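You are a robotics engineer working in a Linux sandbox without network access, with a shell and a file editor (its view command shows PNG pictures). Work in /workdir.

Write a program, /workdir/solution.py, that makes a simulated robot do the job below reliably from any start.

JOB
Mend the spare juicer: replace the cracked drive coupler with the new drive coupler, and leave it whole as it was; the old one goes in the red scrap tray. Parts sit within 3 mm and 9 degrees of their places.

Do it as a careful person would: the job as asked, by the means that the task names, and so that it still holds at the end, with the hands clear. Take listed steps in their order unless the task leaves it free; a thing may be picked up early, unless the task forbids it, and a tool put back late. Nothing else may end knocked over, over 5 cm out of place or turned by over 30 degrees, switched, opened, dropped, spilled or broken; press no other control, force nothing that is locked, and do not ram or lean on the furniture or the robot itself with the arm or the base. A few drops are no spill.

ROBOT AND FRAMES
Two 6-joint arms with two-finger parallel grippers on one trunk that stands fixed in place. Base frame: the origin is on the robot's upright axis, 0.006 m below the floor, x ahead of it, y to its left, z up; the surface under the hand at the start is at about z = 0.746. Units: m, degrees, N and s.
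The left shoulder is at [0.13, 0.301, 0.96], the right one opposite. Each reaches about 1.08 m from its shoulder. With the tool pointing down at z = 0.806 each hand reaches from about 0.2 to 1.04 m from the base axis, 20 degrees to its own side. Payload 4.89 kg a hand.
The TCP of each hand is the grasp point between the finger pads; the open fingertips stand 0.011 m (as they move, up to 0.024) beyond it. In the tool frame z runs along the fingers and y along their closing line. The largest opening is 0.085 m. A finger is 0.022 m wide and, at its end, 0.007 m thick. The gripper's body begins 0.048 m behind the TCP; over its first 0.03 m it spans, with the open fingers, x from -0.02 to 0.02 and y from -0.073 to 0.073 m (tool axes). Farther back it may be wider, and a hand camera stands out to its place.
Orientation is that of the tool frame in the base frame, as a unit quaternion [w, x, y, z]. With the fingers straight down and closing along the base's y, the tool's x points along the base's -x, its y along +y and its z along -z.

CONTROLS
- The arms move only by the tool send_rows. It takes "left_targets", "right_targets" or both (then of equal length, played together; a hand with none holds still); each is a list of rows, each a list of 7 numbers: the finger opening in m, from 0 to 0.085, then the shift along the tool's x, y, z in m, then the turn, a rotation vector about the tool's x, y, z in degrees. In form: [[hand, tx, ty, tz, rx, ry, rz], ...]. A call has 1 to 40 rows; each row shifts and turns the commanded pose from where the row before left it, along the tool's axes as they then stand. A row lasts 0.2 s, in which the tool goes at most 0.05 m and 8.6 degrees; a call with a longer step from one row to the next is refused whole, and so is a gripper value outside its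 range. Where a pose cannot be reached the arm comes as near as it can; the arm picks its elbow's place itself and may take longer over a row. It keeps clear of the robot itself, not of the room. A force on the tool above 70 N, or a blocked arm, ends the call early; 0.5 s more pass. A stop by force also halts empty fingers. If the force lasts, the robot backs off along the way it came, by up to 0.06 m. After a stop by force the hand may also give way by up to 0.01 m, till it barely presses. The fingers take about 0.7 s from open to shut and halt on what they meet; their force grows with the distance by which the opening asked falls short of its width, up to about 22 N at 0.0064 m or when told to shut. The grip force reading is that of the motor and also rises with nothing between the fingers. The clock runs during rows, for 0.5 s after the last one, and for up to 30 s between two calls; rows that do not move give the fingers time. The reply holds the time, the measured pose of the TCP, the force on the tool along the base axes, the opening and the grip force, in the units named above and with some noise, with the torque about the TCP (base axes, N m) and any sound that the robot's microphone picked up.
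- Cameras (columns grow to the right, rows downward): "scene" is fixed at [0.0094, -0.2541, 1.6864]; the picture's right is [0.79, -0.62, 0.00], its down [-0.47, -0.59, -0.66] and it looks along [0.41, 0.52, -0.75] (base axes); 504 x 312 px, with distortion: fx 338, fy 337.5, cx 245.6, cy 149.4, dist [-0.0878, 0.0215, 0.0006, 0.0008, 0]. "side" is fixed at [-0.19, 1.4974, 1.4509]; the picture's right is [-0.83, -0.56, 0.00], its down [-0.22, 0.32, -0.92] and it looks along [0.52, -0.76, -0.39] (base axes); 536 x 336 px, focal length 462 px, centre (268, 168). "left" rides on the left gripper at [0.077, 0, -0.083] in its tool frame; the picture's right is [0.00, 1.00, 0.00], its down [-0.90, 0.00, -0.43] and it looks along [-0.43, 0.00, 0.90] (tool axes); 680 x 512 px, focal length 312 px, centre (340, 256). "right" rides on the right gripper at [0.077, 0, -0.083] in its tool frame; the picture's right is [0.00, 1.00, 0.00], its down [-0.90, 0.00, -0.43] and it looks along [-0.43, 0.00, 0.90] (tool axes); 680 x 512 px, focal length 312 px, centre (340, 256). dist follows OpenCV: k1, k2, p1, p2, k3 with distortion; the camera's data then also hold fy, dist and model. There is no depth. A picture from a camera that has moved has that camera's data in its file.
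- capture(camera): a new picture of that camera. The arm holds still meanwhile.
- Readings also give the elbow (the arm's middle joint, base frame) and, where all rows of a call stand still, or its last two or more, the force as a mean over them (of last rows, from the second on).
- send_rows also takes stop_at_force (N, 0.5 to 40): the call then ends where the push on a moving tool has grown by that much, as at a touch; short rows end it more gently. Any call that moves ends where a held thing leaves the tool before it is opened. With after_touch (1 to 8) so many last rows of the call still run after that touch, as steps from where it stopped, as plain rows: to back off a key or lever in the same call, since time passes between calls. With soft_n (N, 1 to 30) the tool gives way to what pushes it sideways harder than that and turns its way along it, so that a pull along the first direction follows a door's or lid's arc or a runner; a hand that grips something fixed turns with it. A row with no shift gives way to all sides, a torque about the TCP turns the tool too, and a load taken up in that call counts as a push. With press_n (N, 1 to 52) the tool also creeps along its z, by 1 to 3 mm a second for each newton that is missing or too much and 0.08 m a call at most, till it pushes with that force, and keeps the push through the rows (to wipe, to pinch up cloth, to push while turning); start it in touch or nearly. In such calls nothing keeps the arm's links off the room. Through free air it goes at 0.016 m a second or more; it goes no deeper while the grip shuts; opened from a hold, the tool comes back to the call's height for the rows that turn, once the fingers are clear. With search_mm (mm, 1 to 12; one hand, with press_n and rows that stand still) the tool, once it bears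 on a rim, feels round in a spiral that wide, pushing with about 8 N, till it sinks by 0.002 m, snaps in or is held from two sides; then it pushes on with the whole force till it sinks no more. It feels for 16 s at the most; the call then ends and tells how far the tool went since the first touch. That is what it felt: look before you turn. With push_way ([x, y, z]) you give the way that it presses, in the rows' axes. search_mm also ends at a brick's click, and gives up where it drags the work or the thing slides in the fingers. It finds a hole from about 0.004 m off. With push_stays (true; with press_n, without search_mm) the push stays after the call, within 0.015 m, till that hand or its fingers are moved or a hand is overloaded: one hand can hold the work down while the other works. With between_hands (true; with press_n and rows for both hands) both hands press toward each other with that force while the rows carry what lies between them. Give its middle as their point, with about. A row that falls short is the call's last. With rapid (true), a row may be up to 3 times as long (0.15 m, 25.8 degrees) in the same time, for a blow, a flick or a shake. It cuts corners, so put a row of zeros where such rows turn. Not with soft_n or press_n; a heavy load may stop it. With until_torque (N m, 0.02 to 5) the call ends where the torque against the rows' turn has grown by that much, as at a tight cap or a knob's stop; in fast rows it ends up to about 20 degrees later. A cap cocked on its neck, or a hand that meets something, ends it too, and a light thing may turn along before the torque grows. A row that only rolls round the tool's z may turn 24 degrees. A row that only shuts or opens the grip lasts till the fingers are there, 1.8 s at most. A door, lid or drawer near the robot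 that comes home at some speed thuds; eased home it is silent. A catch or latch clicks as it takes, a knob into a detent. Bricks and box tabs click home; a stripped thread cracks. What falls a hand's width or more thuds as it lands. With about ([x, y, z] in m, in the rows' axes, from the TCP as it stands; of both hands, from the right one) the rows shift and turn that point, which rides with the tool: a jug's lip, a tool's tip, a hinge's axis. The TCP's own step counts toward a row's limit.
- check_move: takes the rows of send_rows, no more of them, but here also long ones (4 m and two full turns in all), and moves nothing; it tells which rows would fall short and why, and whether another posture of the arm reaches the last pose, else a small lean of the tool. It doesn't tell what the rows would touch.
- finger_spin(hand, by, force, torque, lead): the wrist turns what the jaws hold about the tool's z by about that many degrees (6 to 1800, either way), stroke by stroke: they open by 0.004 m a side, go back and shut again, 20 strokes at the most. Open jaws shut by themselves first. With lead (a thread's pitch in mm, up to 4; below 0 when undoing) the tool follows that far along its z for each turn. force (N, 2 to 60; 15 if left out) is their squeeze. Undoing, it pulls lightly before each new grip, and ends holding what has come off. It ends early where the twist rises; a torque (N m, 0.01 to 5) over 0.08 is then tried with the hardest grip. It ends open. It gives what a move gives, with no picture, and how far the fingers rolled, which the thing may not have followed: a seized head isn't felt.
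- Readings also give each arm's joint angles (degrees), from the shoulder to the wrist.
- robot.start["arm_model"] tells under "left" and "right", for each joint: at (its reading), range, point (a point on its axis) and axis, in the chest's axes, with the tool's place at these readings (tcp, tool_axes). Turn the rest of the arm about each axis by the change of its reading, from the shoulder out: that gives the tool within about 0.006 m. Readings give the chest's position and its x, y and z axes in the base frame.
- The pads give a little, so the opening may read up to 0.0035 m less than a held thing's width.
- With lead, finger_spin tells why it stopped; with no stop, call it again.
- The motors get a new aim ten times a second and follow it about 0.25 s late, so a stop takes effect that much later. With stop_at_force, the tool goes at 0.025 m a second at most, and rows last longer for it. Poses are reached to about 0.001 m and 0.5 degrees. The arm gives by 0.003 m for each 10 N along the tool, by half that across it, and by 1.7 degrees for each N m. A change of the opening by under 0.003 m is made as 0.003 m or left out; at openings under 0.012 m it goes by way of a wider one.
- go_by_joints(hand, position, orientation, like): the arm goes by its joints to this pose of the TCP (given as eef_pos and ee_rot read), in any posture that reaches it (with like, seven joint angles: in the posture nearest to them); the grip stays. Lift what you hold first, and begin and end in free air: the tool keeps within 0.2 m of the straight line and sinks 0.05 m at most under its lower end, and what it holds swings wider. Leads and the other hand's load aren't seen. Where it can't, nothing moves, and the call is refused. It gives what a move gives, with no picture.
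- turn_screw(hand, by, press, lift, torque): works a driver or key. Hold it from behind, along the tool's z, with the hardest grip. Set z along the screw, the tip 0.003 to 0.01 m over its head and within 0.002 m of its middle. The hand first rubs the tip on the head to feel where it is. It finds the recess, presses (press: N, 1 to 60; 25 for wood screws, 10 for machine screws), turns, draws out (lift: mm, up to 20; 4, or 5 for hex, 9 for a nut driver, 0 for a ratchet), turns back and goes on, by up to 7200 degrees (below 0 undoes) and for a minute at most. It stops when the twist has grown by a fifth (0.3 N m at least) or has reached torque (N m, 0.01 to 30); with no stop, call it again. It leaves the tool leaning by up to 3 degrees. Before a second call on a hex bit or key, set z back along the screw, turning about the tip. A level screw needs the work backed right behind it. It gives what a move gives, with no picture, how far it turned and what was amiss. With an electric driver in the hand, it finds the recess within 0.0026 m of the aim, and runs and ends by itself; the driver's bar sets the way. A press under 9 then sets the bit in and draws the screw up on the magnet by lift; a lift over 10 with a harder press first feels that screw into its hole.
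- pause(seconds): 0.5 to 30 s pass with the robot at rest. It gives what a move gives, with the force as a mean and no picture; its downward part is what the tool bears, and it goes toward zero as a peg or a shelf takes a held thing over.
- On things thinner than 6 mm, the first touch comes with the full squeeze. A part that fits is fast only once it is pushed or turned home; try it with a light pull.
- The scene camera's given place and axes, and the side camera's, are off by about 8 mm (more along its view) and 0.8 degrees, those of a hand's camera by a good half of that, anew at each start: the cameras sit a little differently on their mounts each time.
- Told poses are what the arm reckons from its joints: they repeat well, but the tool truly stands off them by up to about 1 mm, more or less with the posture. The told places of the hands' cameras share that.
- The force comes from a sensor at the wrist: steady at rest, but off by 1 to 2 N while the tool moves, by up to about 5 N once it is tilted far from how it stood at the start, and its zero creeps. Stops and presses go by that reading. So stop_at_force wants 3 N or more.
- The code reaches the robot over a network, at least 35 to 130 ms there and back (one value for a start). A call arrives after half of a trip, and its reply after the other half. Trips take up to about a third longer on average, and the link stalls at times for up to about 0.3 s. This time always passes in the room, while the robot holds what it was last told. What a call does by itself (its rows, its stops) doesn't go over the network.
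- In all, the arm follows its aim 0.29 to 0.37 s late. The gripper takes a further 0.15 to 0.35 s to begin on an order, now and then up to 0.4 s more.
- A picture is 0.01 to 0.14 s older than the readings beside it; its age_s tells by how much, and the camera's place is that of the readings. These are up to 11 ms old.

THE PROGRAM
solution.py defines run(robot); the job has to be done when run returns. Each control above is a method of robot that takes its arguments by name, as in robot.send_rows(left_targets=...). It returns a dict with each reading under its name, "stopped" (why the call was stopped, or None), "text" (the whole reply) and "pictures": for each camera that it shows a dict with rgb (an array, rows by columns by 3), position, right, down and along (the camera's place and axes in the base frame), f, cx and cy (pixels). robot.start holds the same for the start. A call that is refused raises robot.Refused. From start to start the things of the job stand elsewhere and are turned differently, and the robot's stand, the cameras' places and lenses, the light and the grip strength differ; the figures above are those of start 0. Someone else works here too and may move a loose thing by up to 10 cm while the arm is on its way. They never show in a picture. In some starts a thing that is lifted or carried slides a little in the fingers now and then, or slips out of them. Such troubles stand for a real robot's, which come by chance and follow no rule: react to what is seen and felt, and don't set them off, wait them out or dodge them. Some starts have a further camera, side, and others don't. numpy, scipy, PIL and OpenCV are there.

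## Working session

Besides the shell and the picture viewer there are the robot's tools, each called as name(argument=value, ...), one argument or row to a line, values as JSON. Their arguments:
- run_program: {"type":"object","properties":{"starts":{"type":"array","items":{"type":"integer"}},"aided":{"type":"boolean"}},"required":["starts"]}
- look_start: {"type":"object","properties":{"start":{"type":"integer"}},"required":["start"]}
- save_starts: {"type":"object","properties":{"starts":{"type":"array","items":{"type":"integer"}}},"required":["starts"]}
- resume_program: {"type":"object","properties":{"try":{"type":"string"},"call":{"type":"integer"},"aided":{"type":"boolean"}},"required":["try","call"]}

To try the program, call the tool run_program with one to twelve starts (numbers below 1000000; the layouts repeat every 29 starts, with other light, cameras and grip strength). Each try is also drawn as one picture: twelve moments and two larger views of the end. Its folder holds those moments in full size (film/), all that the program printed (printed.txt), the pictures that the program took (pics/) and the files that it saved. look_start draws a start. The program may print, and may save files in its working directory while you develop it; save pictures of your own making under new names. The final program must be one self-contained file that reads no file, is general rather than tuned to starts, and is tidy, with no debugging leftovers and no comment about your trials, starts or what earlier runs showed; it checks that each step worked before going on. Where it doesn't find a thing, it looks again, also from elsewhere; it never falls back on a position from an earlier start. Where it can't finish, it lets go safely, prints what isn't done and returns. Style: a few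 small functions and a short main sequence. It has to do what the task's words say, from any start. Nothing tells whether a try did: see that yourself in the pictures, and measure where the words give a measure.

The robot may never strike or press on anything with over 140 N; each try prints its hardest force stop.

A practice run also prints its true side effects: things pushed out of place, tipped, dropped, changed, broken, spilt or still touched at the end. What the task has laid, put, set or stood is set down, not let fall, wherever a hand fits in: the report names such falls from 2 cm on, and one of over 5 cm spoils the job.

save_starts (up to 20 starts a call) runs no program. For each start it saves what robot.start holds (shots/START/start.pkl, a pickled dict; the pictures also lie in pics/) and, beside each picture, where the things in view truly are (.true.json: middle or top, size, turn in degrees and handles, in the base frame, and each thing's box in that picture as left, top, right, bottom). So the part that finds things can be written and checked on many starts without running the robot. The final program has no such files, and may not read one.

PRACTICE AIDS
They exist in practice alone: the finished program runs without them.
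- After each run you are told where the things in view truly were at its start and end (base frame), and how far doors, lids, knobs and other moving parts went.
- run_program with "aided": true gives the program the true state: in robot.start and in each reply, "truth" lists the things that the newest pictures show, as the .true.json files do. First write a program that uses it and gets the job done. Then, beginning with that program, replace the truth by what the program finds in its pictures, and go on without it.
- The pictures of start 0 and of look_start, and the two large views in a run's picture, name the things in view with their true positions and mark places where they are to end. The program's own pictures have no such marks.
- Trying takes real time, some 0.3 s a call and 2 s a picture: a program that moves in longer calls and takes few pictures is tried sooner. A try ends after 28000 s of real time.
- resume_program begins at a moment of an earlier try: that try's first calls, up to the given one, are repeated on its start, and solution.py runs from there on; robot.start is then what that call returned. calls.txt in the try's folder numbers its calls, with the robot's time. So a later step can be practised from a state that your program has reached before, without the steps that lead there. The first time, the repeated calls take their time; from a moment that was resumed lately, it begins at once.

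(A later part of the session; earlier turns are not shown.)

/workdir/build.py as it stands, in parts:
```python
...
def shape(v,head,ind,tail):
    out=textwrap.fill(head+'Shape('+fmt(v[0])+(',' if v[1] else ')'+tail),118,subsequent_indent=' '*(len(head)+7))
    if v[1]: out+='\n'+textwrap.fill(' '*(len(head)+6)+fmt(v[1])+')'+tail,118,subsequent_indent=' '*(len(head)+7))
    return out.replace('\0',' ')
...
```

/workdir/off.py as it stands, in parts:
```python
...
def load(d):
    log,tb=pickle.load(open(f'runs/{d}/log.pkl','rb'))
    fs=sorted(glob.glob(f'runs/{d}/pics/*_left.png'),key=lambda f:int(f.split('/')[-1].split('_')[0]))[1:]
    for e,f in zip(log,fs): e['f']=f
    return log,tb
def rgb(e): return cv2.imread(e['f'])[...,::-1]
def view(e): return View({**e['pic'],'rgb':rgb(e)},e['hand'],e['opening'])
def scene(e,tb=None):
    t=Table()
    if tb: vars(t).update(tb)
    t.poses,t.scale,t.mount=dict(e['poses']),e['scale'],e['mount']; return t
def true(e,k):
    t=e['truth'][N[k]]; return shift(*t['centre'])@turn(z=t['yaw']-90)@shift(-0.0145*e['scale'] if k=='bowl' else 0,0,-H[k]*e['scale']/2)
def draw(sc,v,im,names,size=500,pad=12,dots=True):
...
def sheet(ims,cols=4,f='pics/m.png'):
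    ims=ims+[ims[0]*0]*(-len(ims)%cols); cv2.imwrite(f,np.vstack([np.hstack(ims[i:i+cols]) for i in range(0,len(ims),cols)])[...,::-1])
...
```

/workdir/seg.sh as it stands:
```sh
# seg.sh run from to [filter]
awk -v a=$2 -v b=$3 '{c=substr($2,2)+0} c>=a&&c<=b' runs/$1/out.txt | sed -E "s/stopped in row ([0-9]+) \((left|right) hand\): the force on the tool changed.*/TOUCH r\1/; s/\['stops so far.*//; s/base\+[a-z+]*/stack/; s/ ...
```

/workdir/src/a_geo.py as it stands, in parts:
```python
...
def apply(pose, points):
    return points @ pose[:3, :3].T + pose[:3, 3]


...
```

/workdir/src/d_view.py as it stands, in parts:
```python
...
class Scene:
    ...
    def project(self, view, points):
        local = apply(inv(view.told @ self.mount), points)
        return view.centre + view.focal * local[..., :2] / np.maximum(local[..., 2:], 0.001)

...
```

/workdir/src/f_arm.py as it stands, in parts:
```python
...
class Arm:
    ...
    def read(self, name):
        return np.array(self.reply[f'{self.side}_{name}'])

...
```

View /workdir/runs/016_start14/film.png

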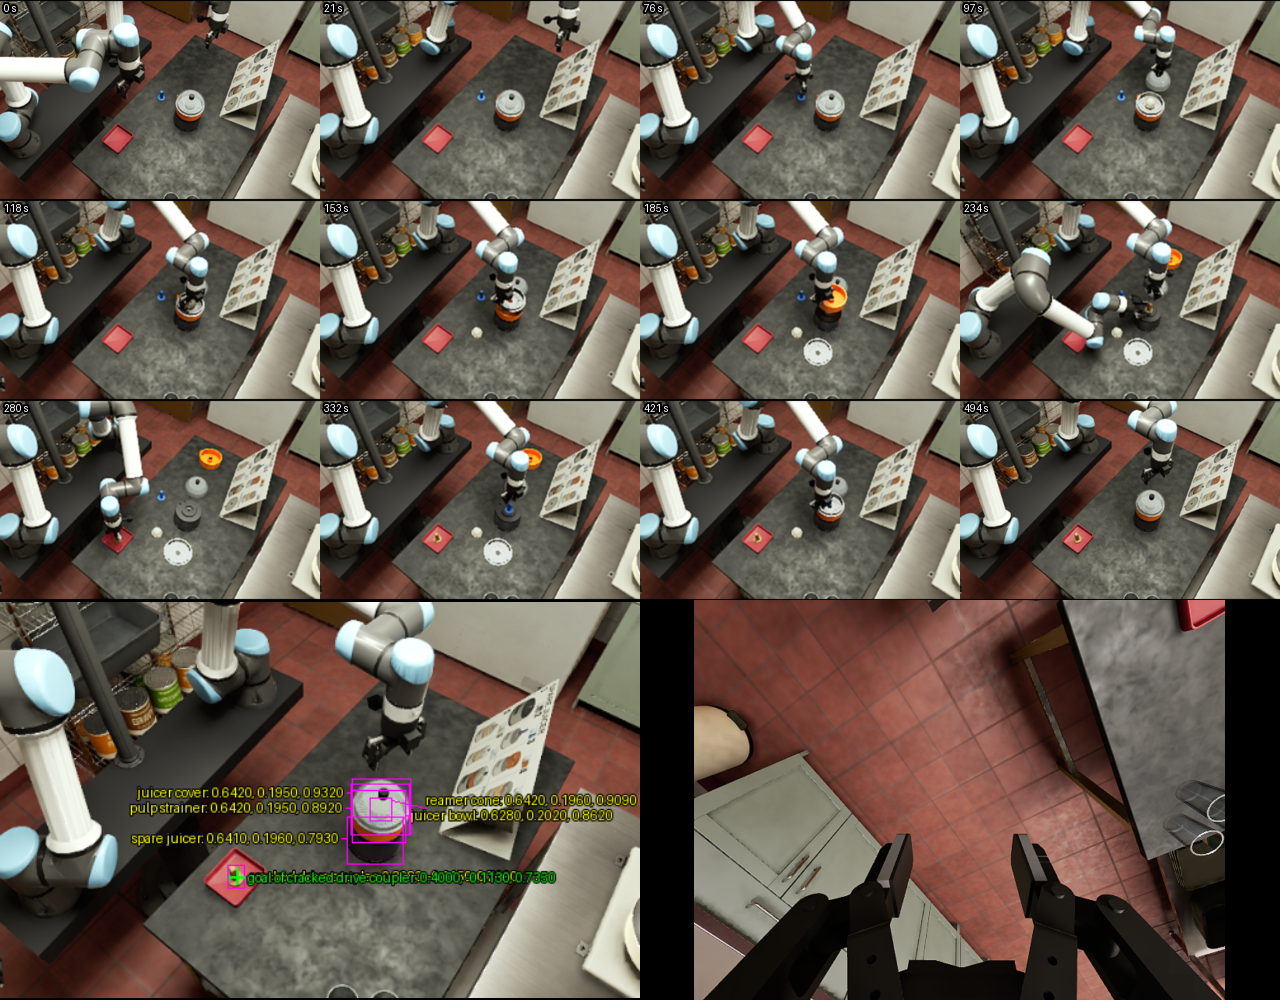

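```bash
cd /workdir && ./seg.sh 016_start14 44 56; sed -n 48,52p runs/016_start14/calls.txt | cut -c1-400; echo; ./seg.sh 016_start12 44 66; echo;  ./seg.sh 016_start5 44 62
```

```text
c44 l 5 [551. 29.8 836.4 0.1 -0.2 154.3] F [0.1 -0.6 -0.9] o 85.3 0.1 
c45 fit p15 cone 0.66 [551. 29.9 731.5 -0. 0. 154.3] ERR cone [-0. -0.1 -0.2] yaw 0.3 tilt 0.0/0
c45 rec True ERR cone [-0. -0.1 -0.2] yaw 0.3 tilt 0.0/0
c45 > locate ('strainer',)
c46 l 13 [640.9 196.1 955.3 0. 0.1 154.7] F [0.1 -0.9 -0.5] o 85.3 0.1 
c47 fit p16 stack 0.75 [641.2 195.6 732.2 -0. 0. 154.8] ERR base [0.2 -0.4 0.8] yaw -0.2 tilt 0.0/0
c47 rec True ERR base [0.2 -0.4 0.8] yaw -0.2 tilt 0.0/0
c47 > pick ('strainer',)
c48 l 6 [614.9 138.2 971.1 0. 0.1 155.2] F [0.1 -0.1 -0.8] o 27.5 0.1 
c49 l 15 [614.7 138.9 921.8 0. 0.1 154.7] F [0.3 -0.4 -0.1] o 27.5 0.1 
c49 felt left [0.4 0.3 0.6]
c50 l 1 [613.5 137.7 921.4 -0.3 0.2 154.8] F [0.6 -0.3 0.1] o 5.3 77.2 stopped in row 1 (left hand): the force on the tool passed its limit at 70 N (t
c51 l 8 [613.3 137.8 965.8 -0.3 0.2 154.8] F [0.1 -0.5 -1.2] o 5.3 76.9 
c52 fit p17 strainer 0.76 [639.8 195.2 919.9 0. 0.3 154.8] ERR strainer [-0.1 0.2 -0.1] yaw -0.2 tilt 0.3/0
c52 hold [0.4 -63.5 -45.5 -0.3 -0.2 0. ]
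c52 > park strainer
c53 l 13 [673.5 -57.8 847.6 -0.4 0.2 154.8] F [0.2 -0.7 -0.6] o 5.3 77.1 
c54 fit p18 strainer 0.71 [699.6 -0.3 802.3 -0.2 0.4 154.8] ERR strainer [-0.2 -0.3 1.3] yaw -0.2 tilt 0.5/1
c54 hold [0.8 -63.5 -44.8 -0.1 -0.3 0. ]
c55 l 23 [673.7 -58. 777.2 -0.1 -0.1 154.8] F [-0.1 -0.7 0.9] o 5.3 77.4 TOUCH r20
c55 felt left [0.5 -0.6 13.2]
c56 l 1 [673.6 -58. 777.2 -0.1 -0.1 154.8] F [0.1 -0.4 -0.2] o 27.9 0.2 
48 144.9 s send_rows
49 148.7 s send_rows
50 150.4 s send_rows
51 152.7 s send_rows
52 152.8 s capture

c44 l 5 [758.7 120.7 847. 0.1 0. -138.7] F [0.1 -0.5 0.1] o 84.7 0.0 
c45 fit p15 cone 0.71 [759. 121. 746.6 -0. 0. -138.8] ERR cone [-1. 0. 0.5] yaw 0.2 tilt 0.0/0
c45 rec True ERR cone [-1. 0. 0.5] yaw 0.2 tilt 0.0/0
c45 > locate ('strainer',)
c46 l 13 [609.6 227.5 960.5 0.1 0. -138.7] F [1.1 -0.7 -0.1] o 84.7 0.2 
c47 fit p16 stack 0.72 [610. 226.8 746.3 -0. 0. -138.8] ERR base [-0. -0.2 1. ] yaw 0.2 tilt 0.0/0
c47 rec True ERR base [-0. -0.2 1. ] yaw 0.2 tilt 0.0/0
c47 > pick ('strainer',)
c48 l 6 [571.2 272. 976.6 -0.2 -0.2 -138.7] F [-0.3 -1.4 0.1] o 27.6 0.0 
c49 l 15 [569.9 272.3 927.4 -0.1 -0. -139.3] F [0.5 -0.6 0.4] o 27.6 0.0 
c49 felt left [-0.5 0.3 0.4]
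c50 l 1 [569.9 272.4 927.4 -0.1 -0. -139.1] F [0.4 -0.5 0.1] o 5.1 37.7 
c51 l 8 [569.8 272.4 970.1 -0. 0. -139.3] F [0.1 -0.3 -1.3] o 5.1 38.2 
c52 fit p17 strainer 0.77 [609.9 226.5 923.3 -0.4 -0. -138.9] ERR strainer [0.9 -0.4 -0.5] yaw 0.1 tilt 0.4/0
c52 hold [-0.4 61. -46.8 0.3 -0.3 0.4]
c52 > park strainer
c53 l 14 [629.7 495. 863.3 0.5 -0.1 -139. ] F [0.4 0.4 -1.2] o 5.1 37.3 
c54 fit p18 strainer 0.80 [669.4 450. 816.6 0.3 0. -138.7] ERR strainer [0.4 -0.1 -0.2] yaw 0.3 tilt 0.3/1
c54 hold [-0.2 60.3 -46.3 0.1 -0.2 0.4]
c55 l 23 [629.9 495.3 829.1 0.4 -0.1 -139. ] F [0.2 -0.2 0.1] o 0.0 32.4 stopped in row 9 (left hand): the held thing left the tool; the commanded pos
c55 felt left [0.1 -0.2 49.7]
c55 > recover strainer
c56 l 8 [629.8 495.3 829. 0.4 -0.1 -139. ] F [0.1 -0.1 0.3] o 0.0 32.4 
c57 l 1 [629.8 495.3 829. 0.4 -0.1 -139. ] F [0. -0.3 0.1] o 19.9 0.0 
c58 l 8 [630. 495.2 889.4 0.4 -0.1 -139. ] F [-0.1 -1.1 -0.4] o 19.9 0.0 
c59 r 5 [360.3 -620.1 1199.7 0.1 0.2 146.5] F [-0.1 0.4 0.1] o 85.1 0.0 
c59 > locate ('strainer',)
c59 > search ('strainer',)
c60 l 10 [669.1 450. 1006. -0.1 -0.1 -177.4] F [0.2 0.3 -0.9] o 85.1 0.0 
c61 fit p19 strainer 0.72 [673.1 443.5 747.1 -0.6 -2.1 -138.8] ERR strainer [-0.5 -0.3 1.2] yaw 0.2 tilt 2.2/0
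c62 l 10 [672.4 444.2 828.8 0.1 0.1 -138.7] F [-0.5 0. 0.4] o 85.1 0.0 
c63 fit p20 strainer 0.74 [673.1 443.8 745.9 -0.6 -2.1 -138.8] ERR strainer [-0.5 -0.1 -0. ] yaw 0.2 tilt 2.2/0
c63 rec True ERR strainer [-0.5 -0.1 -0. ] yaw 0.2 tilt 2.2/0
c63 > pick ('strainer',)
c64 l 6 [630.2 490. 838.2 -0.3 -2.2 -138.6] F [0.5 -1.3 0.2] o 28.3 0.0 
c65 l 15 [631.5 489.4 788.7 -0.8 -2.4 -139.1] F [-0.3 -0.3 0.2] o 28.3 0.0 
c65 felt left [-0.5 0. -0. ]
c66 l 1 [631.4 489.4 788.7 -0.8 -2.2 -139.1] F [-0.6 -0.2 -0.1] o 5.1 38.0 

c44 l 5 [550.6 89.9 838.6 -0. 0.1 -173.5] F [0.4 0.3 -0.1] o 85.1 0.0 
c45 fit p15 cone 0.65 [550.4 89.8 734.6 -0. 0. -173.4] ERR cone [0.4 -0.2 0.4] yaw -0.4 tilt 0.0/0
c45 rec True ERR cone [0.4 -0.2 0.4] yaw -0.4 tilt 0.0/0
c45 > locate ('strainer',)
c46 l 12 [716.8 181. 961.1 -0. 0.1 -173.5] F [-0.3 -0.5 -0.6] o 85.1 0.0 
c47 fit p16 stack 0.72 [717.2 181.8 734.6 -0. 0. -173.5] ERR base [0.2 -0.2 1.3] yaw -0.5 tilt 0.0/0
c47 rec True ERR base [0.2 -0.2 1.3] yaw -0.5 tilt 0.0/0
c47 > pick ('strainer',)
c48 l 6 [709.8 245.8 976.6 -0.1 -0.3 -173.5] F [0.2 -0.6 -0.2] o 28.0 0.1 
c49 l 15 [709.9 245.9 927.2 -0.2 0.1 -173.5] F [0.6 0. -0.3] o 28.0 0.0 
c49 felt left [-0. 0.5 0.6]
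c50 l 1 [709.9 245.8 927.2 0.2 0.4 -173.5] F [-0.1 -0.2 -0.1] o 5.1 76.6 
c51 l 8 [709.9 246.1 970.7 -0.1 0.1 -173.5] F [0.5 0.3 -0.7] o 5.1 76.5 
c52 fit p17 strainer 0.77 [717.7 181.4 922.4 -0.5 -0.1 -173.5] ERR strainer [0.7 -0.4 -0.3] yaw -0.5 tilt 0.5/0
c52 hold [-0.5 65.1 -48.4 0.4 0.2 -0. ]
c52 > park strainer
c53 l 14 [632.4 3.9 852.8 0.3 0.2 -173.5] F [0.5 0.5 -0.9] o 4.8 75.9 
c54 fit p18 strainer 0.77 [640.1 -59.6 804. 0.4 -0.1 -173.5] ERR strainer [0.1 0.3 0.3] yaw -5.5 tilt 0.4/1
c54 hold [-0.6 64.2 -48.4 -0. 0.3 -0. ]
c55 l 23 [632.2 5.2 782.9 0.2 0.4 -173.5] F [0.2 0. 1.1] o 4.0 75.3 TOUCH r20
c55 felt left [-0.1 0.9 13.4]
c56 l 1 [632.2 5.2 782.9 0.2 0.4 -173.5] F [0. 0. 0.1] o 28.0 0.0 
c57 l 7 [632.3 4.8 832.9 0.7 0.5 -173.5] F [-0.1 0. 0. ] o 28.0 0.1 
c57 > confirm ('strainer',)
c58 l 6 [639.9 -58.8 815.7 -0.1 -0.3 -173.5] F [0.4 0.2 -0.1] o 85.1 0.2 
c59 fit p19 strainer 0.81 [639.7 -58.6 734.8 -0. 0. -173.5] ERR strainer [-0.3 0.4 1. ] yaw -8.5 tilt 0.0/0
c59 rec True ERR strainer [-0.3 0.4 1. ] yaw -8.5 tilt 0.0/0
c59 > locate ('bowl',)
c60 l 14 [717.2 181.7 948.7 0.1 0.3 -173.5] F [0.5 -0.4 -0.1] o 85.1 0.0 
c61 fit p20 stack 0.50 [716.9 181.8 734.6 -0. 0. -173.5] ERR base [-0.1 -0.2 1.3] yaw -0.5 tilt 0.0/0
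c61 rec True ERR base [-0.1 -0.2 1.3] yaw -0.5 tilt 0.0/0
c61 > pick ('bowl',)
c62 l 7 [709.6 251.8 940.8 -0.2 -0.4 -173.6] F [0.8 0.4 0.3] o 30.4 0.1 
```

```bash
cd /workdir && grep -n "> seat" runs/016_start12/out.txt runs/016_start5/out.txt; ./seg.sh 016_start12 124 142; echo; ./seg.sh 016_start5 108 126
```

```text
runs/016_start12/out.txt:197:343 c126 > seat new
runs/016_start12/out.txt:225:385 c143 > seat bowl
runs/016_start12/out.txt:250:427 c158 > seat strainer
runs/016_start12/out.txt:275:456 c173 > seat cone
runs/016_start12/out.txt:320:501 c202 > seat cover
runs/016_start5/out.txt:176:314 c113 > seat new
runs/016_start5/out.txt:204:358 c130 > seat bowl
runs/016_start5/out.txt:244:422 c155 > seat strainer
runs/016_start5/out.txt:269:451 c170 > seat cone
runs/016_start5/out.txt:294:479 c185 > seat cover
c124 l 1 [512.3 434.3 798.5 0.1 -0.7 -122.5] F [0.7 0.3 0.6] o 15.6 40.1 
c125 l 8 [512.2 434.3 838.3 0.1 -0.7 -122.5] F [1. -0.2 -1.4] o 15.6 39.6 
c126 fit p36 new 0.56 [512.6 435. 787.9 -0.1 -0.6 -123.2] ERR new [-0.7 -1. 1.5] yaw -0.2 tilt 0.6/1
c126 hold [-0.4 -0.5 -50.4 0. -0.2 -0.6]
c126 > seat new
c127 l 13 [611.1 225.6 929.2 0.2 -0.2 -137.2] F [0.1 0.3 -0.2] o 15.6 39.6 
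c128 fit p37 new 0.43 [611.8 226.9 876.5 -0.6 0.2 -139.7] ERR new [-0.1 0.2 -0.8] yaw -1.7 tilt 0.6/1
c128 hold [-1.1 -0.4 -52.7 0.3 -0.8 -2.5]
c129 l 3 [609.5 225.4 929.3 0.8 -0.4 -135.6] F [0.2 0.3 0. ] o 15.6 39.5 
c130 l 13 [608.9 225.1 912.7 0.9 -0.4 -135.6] F [1.2 -0.5 1.3] o 15.6 39.7 TOUCH r7
c130 felt left [-0.2 0.2 23.5]
c131 l 40 [609.3 225.5 894.3 0.8 -0.8 -135.6] F [-12.9 3.5 52.7] o 15.2 40.0 
c132 l 10 [609.3 225.6 894.3 0.8 -0.7 -135.6] F [-0.5 -0.3 0.5] o 15.2 40.1 
c132 felt press [-0.9]
c133 l 1 [609.5 225.5 893.2 0.9 -0.4 -135.6] F [0.3 0. 0. ] o 35.9 0.1 
c134 l 7 [608.7 224.6 944. 0.9 -0.4 -135.6] F [-0.2 0.2 -0.7] o 35.9 0.0 
c134 > confirm ('new',)
c135 l 5 [610.4 226.6 949.2 0.1 0. -137.8] F [-0.3 -0.7 -1. ] o 85.1 0.0 
c136 fit p38 new 0.74 [610.2 226.8 842.3 -0. 0. -136.5] ERR new [0.2 -0.2 -0. ] yaw -0.5 tilt 0.0/0
c136 rec True ERR new [0.2 -0.2 -0. ] yaw -0.5 tilt 0.0/0
c136 > locate ('bowl',)
c137 l 17 [520. 599.3 845.8 -0.1 0.1 -138.8] F [-0.2 -1.2 -0.2] o 85.1 0.1 
c138 fit p39 bowl 0.73 [519.6 600.4 746. -0. 0. -138.8] ERR bowl [0.4 0.6 -0.1] yaw 0.2 tilt 0.0/0
c138 rec True ERR bowl [0.4 0.6 -0.1] yaw 0.2 tilt 0.0/0
c138 > pick ('bowl',)
c139 l 6 [476.3 650.4 846.5 -0.1 0.1 -138.8] F [0.1 -0.2 -0.5] o 30.4 0.1 
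c140 l 15 [476.7 650.6 797.6 0.3 0.2 -139.3] F [-0.2 -0.4 0.5] o 30.4 0.1 
c140 felt left [0.2 0.8 0.6]
c141 l 1 [476.9 650.5 798.4 -0.2 -0.3 -139.3] F [0. -0.2 2.7] o 4.7 37.6 
c142 l 8 [476.6 650.3 837.8 0.4 0.2 -139.3] F [-0.4 0. -3.2] o 4.7 37.9 

c108 fit p33 new 0.73 [543.6 171.1 734.5 -0.4 -0.6 176.5] ERR new [0.2 0.3 0.4] yaw -0.5 tilt 0.7/0
c108 rec True ERR new [0.2 0.3 0.4] yaw -0.5 tilt 0.7/0
c108 > pick ('new',)
c109 l 17 [543. 171.7 837.1 -0.8 -1. -93.6] F [0.4 0. 0.4] o 36.0 0.1 
c110 l 15 [542.1 171.8 788. -0.5 -0.3 -93.7] F [0.8 -0.4 0.4] o 36.0 0.1 
c110 felt left [-0.9 0.4 0.2]
c111 l 1 [542. 171.7 788.1 -0.5 -0.3 -93.2] F [0.7 0.1 0.4] o 16.3 78.3 
c112 l 8 [542.1 170.9 827.9 -0.5 -0.3 -93.2] F [0.2 -0.6 -0.7] o 16.3 79.1 
c113 fit p34 new 0.57 [542.1 170.2 773.6 -0.4 -0.4 176.4] ERR new [-0.1 0.5 0.4] yaw -1.6 tilt 0.6/0
c113 hold [0.2 -0.2 -54.3 0.1 0.1 -90.4]
c113 > seat new
c114 l 11 [716.8 181.9 929.3 0.1 0.1 -82.9] F [-0.3 -0.2 -0.2] o 16.3 78.7 
c115 fit p35 new 0.59 [717. 181.7 869.2 0.3 -0.6 -173.7] ERR new [-0.4 0.5 0. ] yaw -0.7 tilt 0.7/1
c115 hold [0.3 0.2 -60.1 0.8 0.2 -90.8]
c116 l 3 [718. 182. 933.5 -0.1 0.8 -81.7] F [-0.1 -0.7 -0.2] o 16.3 78.8 
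c117 l 13 [717.7 182.4 915.8 -0.1 0.8 -81.7] F [0.2 0.6 -2. ] o 16.3 78.4 TOUCH r7
c117 felt left [0.3 -0.2 24.3]
c118 l 40 [717.1 181.6 895.9 0.2 0. -82.1] F [-16.1 4.4 53.7] o 16.3 78.7 
c119 l 10 [717.4 181.8 896. -0. 0.5 -81.8] F [0. 0.6 2.1] o 16.3 78.4 
c119 felt press [-1.5]
c120 l 1 [717.7 182. 894.9 -0.2 1. -81.8] F [0.3 0.6 -0.3] o 36.0 0.0 
c121 l 7 [718. 182.7 944.7 -0.3 0.9 -81.8] F [0.1 0. -0.5] o 35.5 0.1 
c121 > confirm ('new',)
c122 l 17 [717.1 182. 948.7 0.1 0.1 -172.8] F [0.7 0.2 0. ] o 85.1 0.0 
c123 fit p36 new 0.72 [717. 181.2 838.1 -0. 0. -171.9] ERR new [-0. 0.2 1. ] yaw 0.1 tilt 0.0/1
c123 rec True ERR new [-0. 0.2 1. ] yaw 0.1 tilt 0.0/1
c123 > locate ('bowl',)
c124 l 19 [580.4 599.7 837. 0. -0.3 -173.2] F [-0.1 0.1 -0.1] o 85.1 0.1 
c125 fit p37 bowl 0.81 [579.4 600.3 734.3 -0. 0. -173.5] ERR bowl [0.6 0.5 0.1] yaw -0.5 tilt 0.0/0
c125 rec True ERR bowl [0.6 0.5 0.1] yaw -0.5 tilt 0.0/0
c125 > pick ('bowl',)
c126 l 7 [587. 530.9 837.6 -0.1 0.2 -174. ] F [-0.1 0.4 -0.2] o 30.1 0.1 
```

```bash
cd /workdir && cat > t20.py <<'E'
from off import *
log,tb=load('016_start5')
ims=[]
for i,names in ((19,['strainer']),(17,['strainer']),(15,['cone']),(11,['cover'])):
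    e=log[i]; sc=scene(log[i+1],tb); 
    if i==17: sc.poses['strainer']=e['hand']@log[i+1]['in_hand']
    ims.append(draw(sc,view(e),rgb(e),names,size=480,dots=False))
sheet(ims,4)
E
python3 t20.py
```

```text
(no output)
```

View /workdir/pics/m.png

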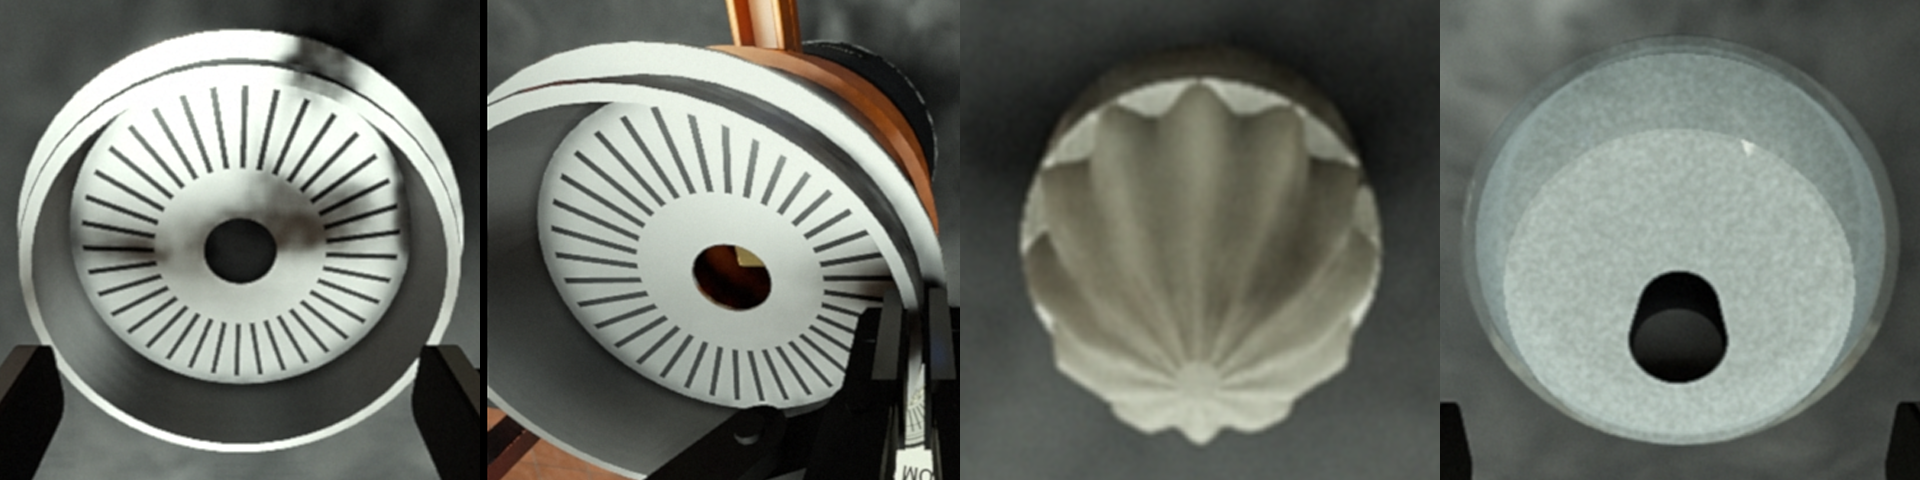

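```bash
cd /workdir && cat > t21.py <<'E'
from off import *
import re
ims=[]
for d in ['016_start5','016_start12','016_start15','016_start17']:
    log,tb=load(d)
    idx=[int(m[1]) for m in re.finditer(r'fit p(\d+) cone ',open(f'runs/{d}/out.txt').read())]
    print(d,idx)
    for i in (idx[2],idx[1],idx[-1]):
        e=log[i]; sc=scene(e,tb); v=view(e); P=true(e,'cone')
        g=np.dstack(np.mgrid[-0.032:0.032:400j,-0.032:0.032:400j]); pts=np.dstack([g,np.full(g.shape[:2],0.0187)])*sc.scale
        im=cv2.remap(np.ascontiguousarray(rgb(e)),np.float32(sc.project(v,apply(P,pts))),None,cv2.INTER_CUBIC)
        for r in (20,25.5): cv2.circle(im,(200,200),int(r/32*200),(255,0,0),1)
        for a in range(0,360,30): cv2.circle(im,(int(200+170*np.cos(np.radians(a))),int(200+170*np.sin(np.radians(a)))),2,(0,255,0),-1)
        ims.append(im)
ims=[ims[3*j+i] for i in range(3) for j in range(4)]
sheet(ims,4)
E
python3 t21.py
```

```text
016_start5 [13, 14, 15, 47, 48, 49, 50]
016_start12 [13, 14, 15, 47, 48, 49, 50, 51, 52, 53]
016_start15 [13, 14, 15, 43, 44, 45, 46]
016_start17 [13, 14, 15, 44, 45, 46, 47]
```

View /workdir/pics/m.png

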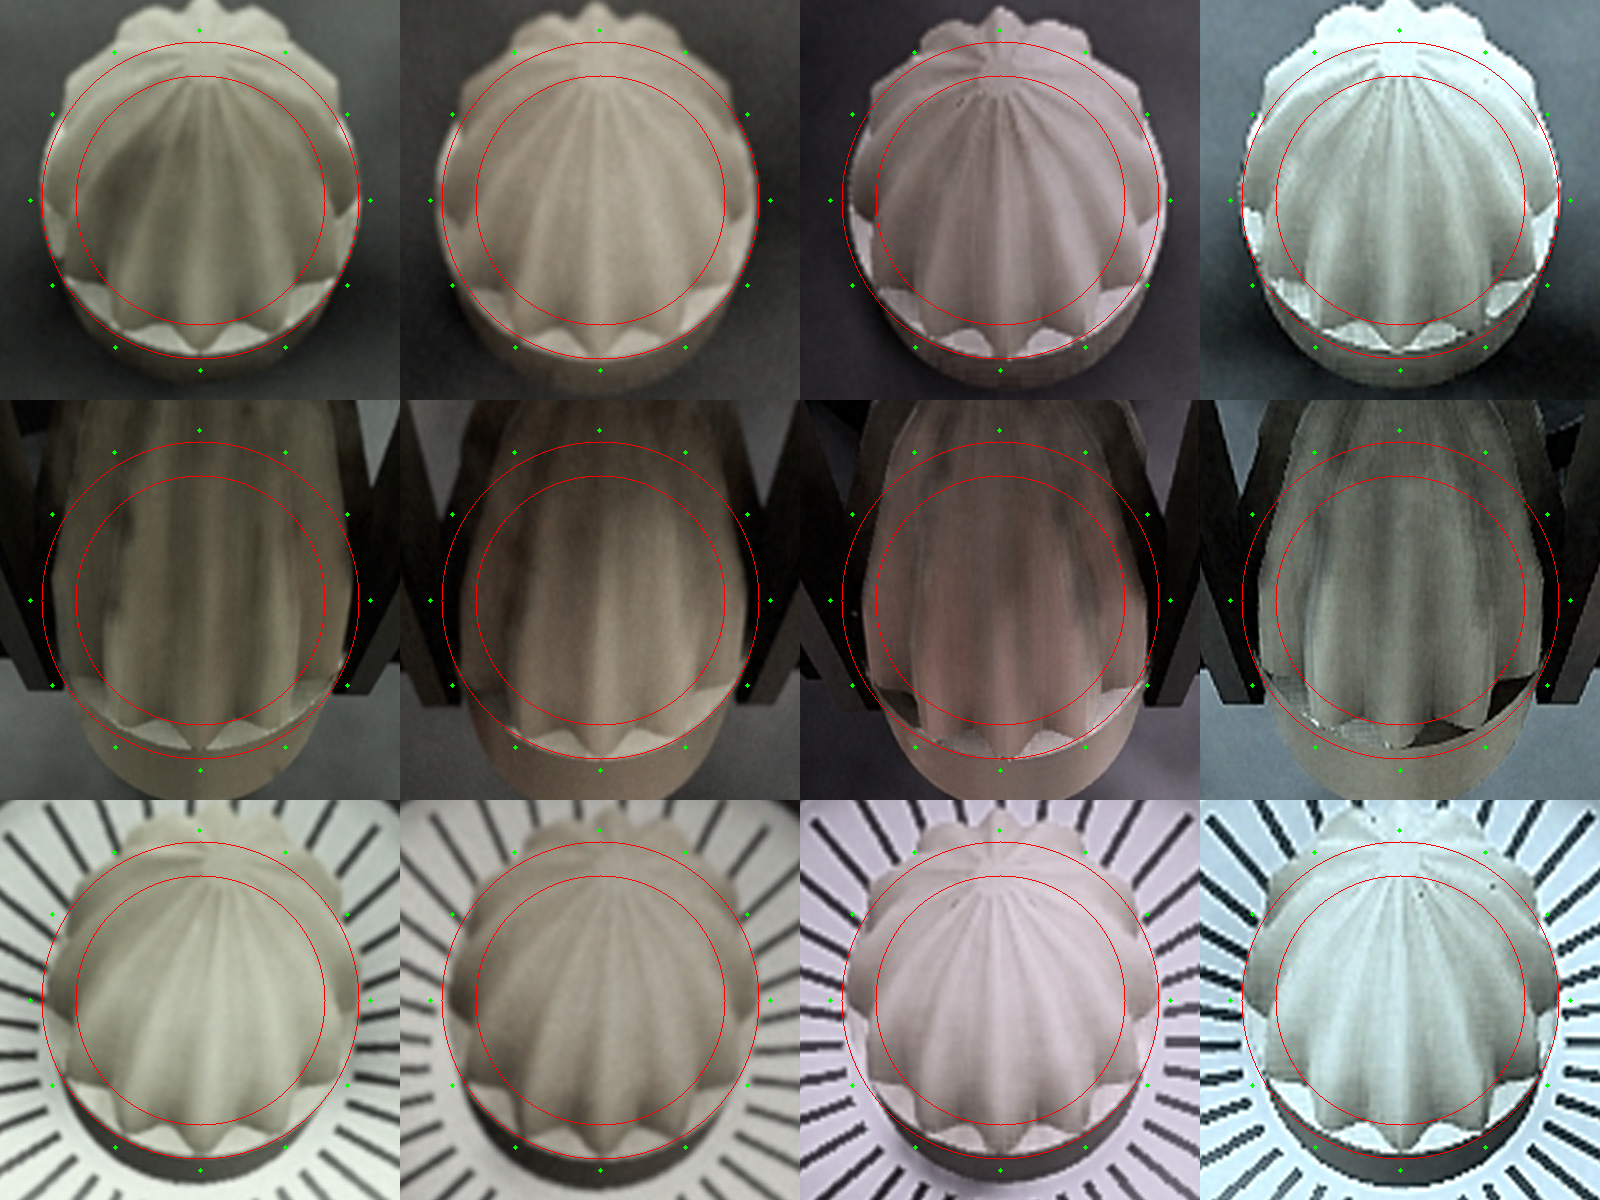

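```bash
cd /workdir && ./seg.sh 016_start12 166 197; echo; ./seg.sh 016_start5 163 180 'fit|felt|hold'; echo; ./seg.sh 016_start5 130 150
```

```text
c166 fit p46 strainer 0.80 [608.9 226.6 881.9 -0. 0. -138. ] ERR strainer [-0.1 -0.4 -0. ] yaw 1.0 tilt 0.0/0
c166 rec True ERR strainer [-0.1 -0.4 -0. ] yaw 1.0 tilt 0.0/0
c166 > locate ('cone',)
c167 l 13 [759. 120.5 847.3 -0. 0.1 -138.5] F [0.7 -0.1 0.2] o 85.1 0.1 
c168 fit p47 cone 0.69 [759. 121.2 746.6 -0. 0. -138.8] ERR cone [-1. 0.2 0.6] yaw 0.2 tilt 0.0/0
c168 rec True ERR cone [-1. 0.2 0.6] yaw 0.2 tilt 0.0/0
c168 > pick ('cone',)
c169 l 5 [758.7 121.5 822.6 -0. 0.1 -138.9] F [0.5 -0.1 0.2] o 75.2 0.1 
c170 l 15 [759. 121.3 771.9 -0. 0.1 -138.9] F [1. -0.1 0.3] o 75.2 0.2 
c170 felt left [0. 0.1 -0.4]
c171 l 1 [758.9 121.3 772. -0. 0.1 -138.9] F [0.9 0.1 0.1] o 52.1 39.0 
c172 l 8 [758.8 121. 811.8 -0. 0.1 -138.9] F [0.6 -0.5 -0.9] o 52.1 39.4 
c173 fit p48 cone 0.55 [758.1 121. 785.4 -1. 1.9 -138.8] ERR cone [0. -0.5 -0.7] yaw 0.2 tilt 2.2/0
c173 hold [0.5 -0.5 -26.4 -0.5 -2. 0.1]
c173 > seat cone
c174 l 13 [609. 226.7 957. 1. -2.2 -136.6] F [0.9 -0.5 -0.6] o 51.7 38.7 
c175 fit p49 cone 0.47 [610.1 226.4 930.2 -1.5 -1.3 -136.5] ERR cone [0.5 0.1 0.1] yaw -4.5 tilt 2.0/3
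c175 hold [0.5 0.6 -26.8 1.2 -2.4 0.1]
c176 l 3 [609.6 226.4 955.3 2.7 -1. -136.7] F [0.5 -0.3 -0.6] o 51.7 39.2 
c177 l 14 [610.1 225.5 921. 2.6 -0.8 -136.8] F [1.2 -0.8 -4.4] o 51.7 39.0 TOUCH r11
c177 felt left [0.5 -0.9 12.4]
c178 l 3 [609.3 226.2 930.2 2.6 -0.9 -136.7] F [0.1 -2.3 -1.4] o 51.7 39.0 
c179 l 3 [609.9 226.3 929.2 2.6 -0.8 -136.7] F [-1.8 -2.1 1.6] o 51.7 39.2 
c180 fit p50 cone 0.44 [609.7 227.3 903.4 1.9 -0. -136.5] ERR cone [-0.4 -0.6 1.3] yaw -4.5 tilt 1.9/3
c180 hold [0.6 -0.3 -25.8 -0.1 -1. 0.1]
c181 l 4 [610.3 226.8 928.9 0.4 -0.8 -129.1] F [-3.4 -4.1 10.1] o 51.7 39.2 
c182 l 3 [610.2 226.8 928.6 0.6 -0.6 -128.3] F [-5. -4. 19.4] o 51.7 38.9 
c183 l 8 [610.3 226.8 928.6 0.5 -0.5 -128.4] F [-2.6 -2.5 0.4] o 51.7 39.5 TOUCH r3
c183 felt left [-0.1 0.1 21. ]
c184 l 3 [610. 227. 935.4 1.1 -0.7 -128.4] F [0.1 -0.4 -1.3] o 51.7 39.0 
c185 fit p51 cone 0.48 [610.5 227.3 908.7 -0.8 -0.2 -128.3] ERR cone [0.4 -0.3 -0.4] yaw -4.3 tilt 0.8/1
c185 hold [0.1 0.2 -26.7 0.8 -1.8 0.1]
c186 l 5 [610.3 226.9 934.8 1.8 -1.1 -144.7] F [0.4 0.2 -1.2] o 51.7 39.4 
c187 l 9 [610.1 225.7 928.8 1.8 -1.1 -144.7] F [0.3 -0.5 0.8] o 51.7 38.8 TOUCH r4
c187 felt left [0.5 -0.6 20.3]
c188 l 3 [609.6 226.6 935.6 1.9 -1. -144.7] F [0.5 -0.3 -1.8] o 51.7 38.6 
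c189 fit p52 cone 0.45 [609.7 227.6 909. 1.2 0.4 -144.6] ERR cone [-0.1 0. -0. ] yaw -4.6 tilt 1.3/2
c189 hold [0.2 -0.3 -26.6 -0.2 -1.5 0.1]
c190 l 4 [608.8 226.1 933.9 0.6 -1.4 -136.6] F [0.5 0.7 -0.8] o 51.7 38.9 
c191 l 9 [609.5 225.8 913.8 0.6 -1.5 -136.5] F [1.3 0. 0.8] o 51.7 39.0 TOUCH r8
c191 felt left [0.4 0.2 5.4]
c192 l 1 [609.5 225.8 913.8 0.6 -1.5 -136.5] F [0.9 -0.1 0.6] o 74.9 0.0 
c193 l 7 [608.3 225.4 963.9 0.6 -1.5 -136.5] F [0.5 -0.3 -0.9] o 74.9 0.1 
c193 > confirm ('cone',)
c194 l 5 [610.1 226.6 988.4 -0.1 -0.1 -136.6] F [0.2 -0.5 -0.2] o 85.1 0.2 
c195 fit p53 cone 0.44 [610.3 226.6 886.4 -0. 0. -136.5] ERR cone [0.3 -0.4 -0.7] yaw -4.5 tilt 0.0/0
c195 rec True ERR cone [0.3 -0.4 -0.7] yaw -4.5 tilt 0.0/0
c195 > locate ('cover',)
c196 l 12 [609.6 0.4 863.5 -0. 0. -138.8] F [0.9 -0.7 0. ] o 85.1 0.0 
c197 fit p54 cover 0.60 [610. 0.5 746.1 -0. 0. -138.8] ERR cover [0. 0.5 0.7] yaw 0.2 tilt 0.0/0
c197 rec True ERR cover [0. 0.5 0.7] yaw 0.2 tilt 0.0/0
c197 > pick ('cover',)

c163 fit p46 strainer 0.76 [717.4 181.2 879.4 -0. 0. -172.8] ERR strainer [0.4 0.2 0.7] yaw -8.8 tilt 0.0/0
c165 fit p47 cone 0.66 [550.3 89.8 734.4 -0. 0. -173.4] ERR cone [0.3 -0.2 0.2] yaw -0.4 tilt 0.0/0
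c167 felt left [0.6 0.1 0.4]
c170 fit p48 cone 0.47 [549.6 90. 774.2 0.1 1.2 -173.4] ERR cone [0.2 0. -0. ] yaw -0.4 tilt 1.2/0
c170 hold [1.1 0.1 -26.7 -0.1 -1.3 0.1]
c172 fit p49 cone 0.51 [716.4 181.7 931.1 -0.3 0.3 -172. ] ERR cone [0.5 -0.1 0.9] yaw -7.0 tilt 0.4/1
c172 hold [1.4 -0.1 -26.4 -0.2 -1.7 0.1]
c174 felt left [-0.1 0.4 5.6]
c178 fit p50 cone 0.36 [717.4 181.6 884.7 -0. 0. -171.9] ERR cone [0.4 -0.4 -0.5] yaw -6.9 tilt 0.0/0
c180 fit p51 cover 0.69 [700.6 419.6 734.5 -0. 0. -173.4] ERR cover [0.6 0.6 0.6] yaw -0.4 tilt 0.0/0

c130 fit p38 bowl 0.61 [579.3 600.1 773.2 -1.4 -0.1 -173.3] ERR bowl [0.4 0. 1. ] yaw -0.3 tilt 1.4/1
c130 hold [0. -69.2 -55.6 1.3 -0.4 0.2]
c130 > seat bowl
c131 l 22 [726.3 111.6 1117. 1.1 0.1 -172.7] F [0.3 -0.1 -1. ] o 5.1 76.0 
c132 l 3 [725.9 111.8 1119. 1.7 -0.2 -173.2] F [-0.2 0.3 -1.4] o 5.1 76.2 
c133 l 39 [726.7 111.6 974.5 1.3 -0.5 -172.7] F [0.4 0.4 -1.1] o 5.1 76.2 
c133 felt left [1.5 -0.5 1.1]
c134 fit p39 bowl 0.63 [718.7 181.9 919.4 0.2 -0.5 -172.8] ERR bowl [0.6 0.9 0.1] yaw 0.2 tilt 0.5/0
c134 hold [-0.4 -69.6 -56.6 1.1 -0.2 -0.2]
c135 l 3 [725.4 112.3 973. 1. 0.1 -172.7] F [0.5 0.7 -0.8] o 5.1 76.1 
c136 l 24 [725. 112. 899. 1.1 0.2 -172.7] F [0. 0.2 -0.2] o 5.1 75.9 TOUCH r21
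c136 felt left [-0.4 0.1 12.4]
c137 l 3 [726. 112.1 905.3 1. 0.1 -172.7] F [-0.1 -0.1 -1. ] o 5.1 75.9 
c138 fit p40 bowl 0.62 [718. 182.6 849.7 0.2 -0. -172.9] ERR bowl [1.2 1.6 -0.5] yaw 0.1 tilt 0.2/0
c138 hold [-1. -70. -56.9 0.8 -0. -0.3]
c139 l 3 [726.3 111. 905.2 0.9 0.1 -170.9] F [-0.4 0. -0.6] o 5.1 75.4 
c140 l 7 [726.2 111.4 898.6 1.1 0.4 -171.1] F [0.2 0.7 -0.7] o 5.1 75.6 TOUCH r4
c140 felt left [-0.5 -0.5 11.4]
c141 l 3 [727. 111.7 905.6 0.4 -0.4 -171.5] F [0. 0.3 -1.4] o 5.1 76.1 
c142 fit p41 bowl 0.61 [718.2 181.6 848.8 -0.4 -0.6 -171.8] ERR bowl [1.1 1.5 -0.6] yaw -0.8 tilt 0.7/1
c142 hold [-1.1 -70.1 -57.2 0.8 0. -0.3]
c143 l 3 [723.8 111.6 904.1 1. 0.3 -173.6] F [0.4 0.1 -0.6] o 5.1 75.7 
c144 l 7 [723.5 112. 891.7 1. -0.1 -174. ] F [0. 0.1 -0.5] o 5.1 75.7 TOUCH r6
c144 felt left [-0. 0.6 4.1]
c145 l 1 [723.5 112. 891.8 1. -0.1 -174. ] F [0.1 0. -0.4] o 30.1 0.1 
c146 l 7 [723.5 110.9 941.9 1. -0.1 -174. ] F [-0.3 0.1 -0.9] o 30.1 0.0 
c146 > confirm ('bowl',)
c147 l 7 [716.9 181.9 941.3 -0.1 -0. -172.5] F [0.1 0.2 0.1] o 85.1 0.1 
c148 fit p42 bowl 0.79 [716.5 181.3 836.9 -0. 0. -173.8] ERR bowl [0.6 -0.4 0.7] yaw 0.2 tilt 0.0/0
c148 rec True ERR bowl [0.6 -0.4 0.7] yaw 0.2 tilt 0.0/0
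c148 > locate ('strainer',)
c149 l 14 [639.1 -58.7 816.2 -0. 0. -173.5] F [-0.4 0.2 -0.5] o 85.1 0.1 
c150 fit p43 strainer 0.81 [639.7 -58.7 734.9 -0. 0. -173.5] ERR strainer [-0.3 0.3 1.2] yaw -8.5 tilt 0.0/0
c150 rec True ERR strainer [-0.3 0.3 1.2] yaw -8.5 tilt 0.0/0
c150 > pick ('strainer',)
```

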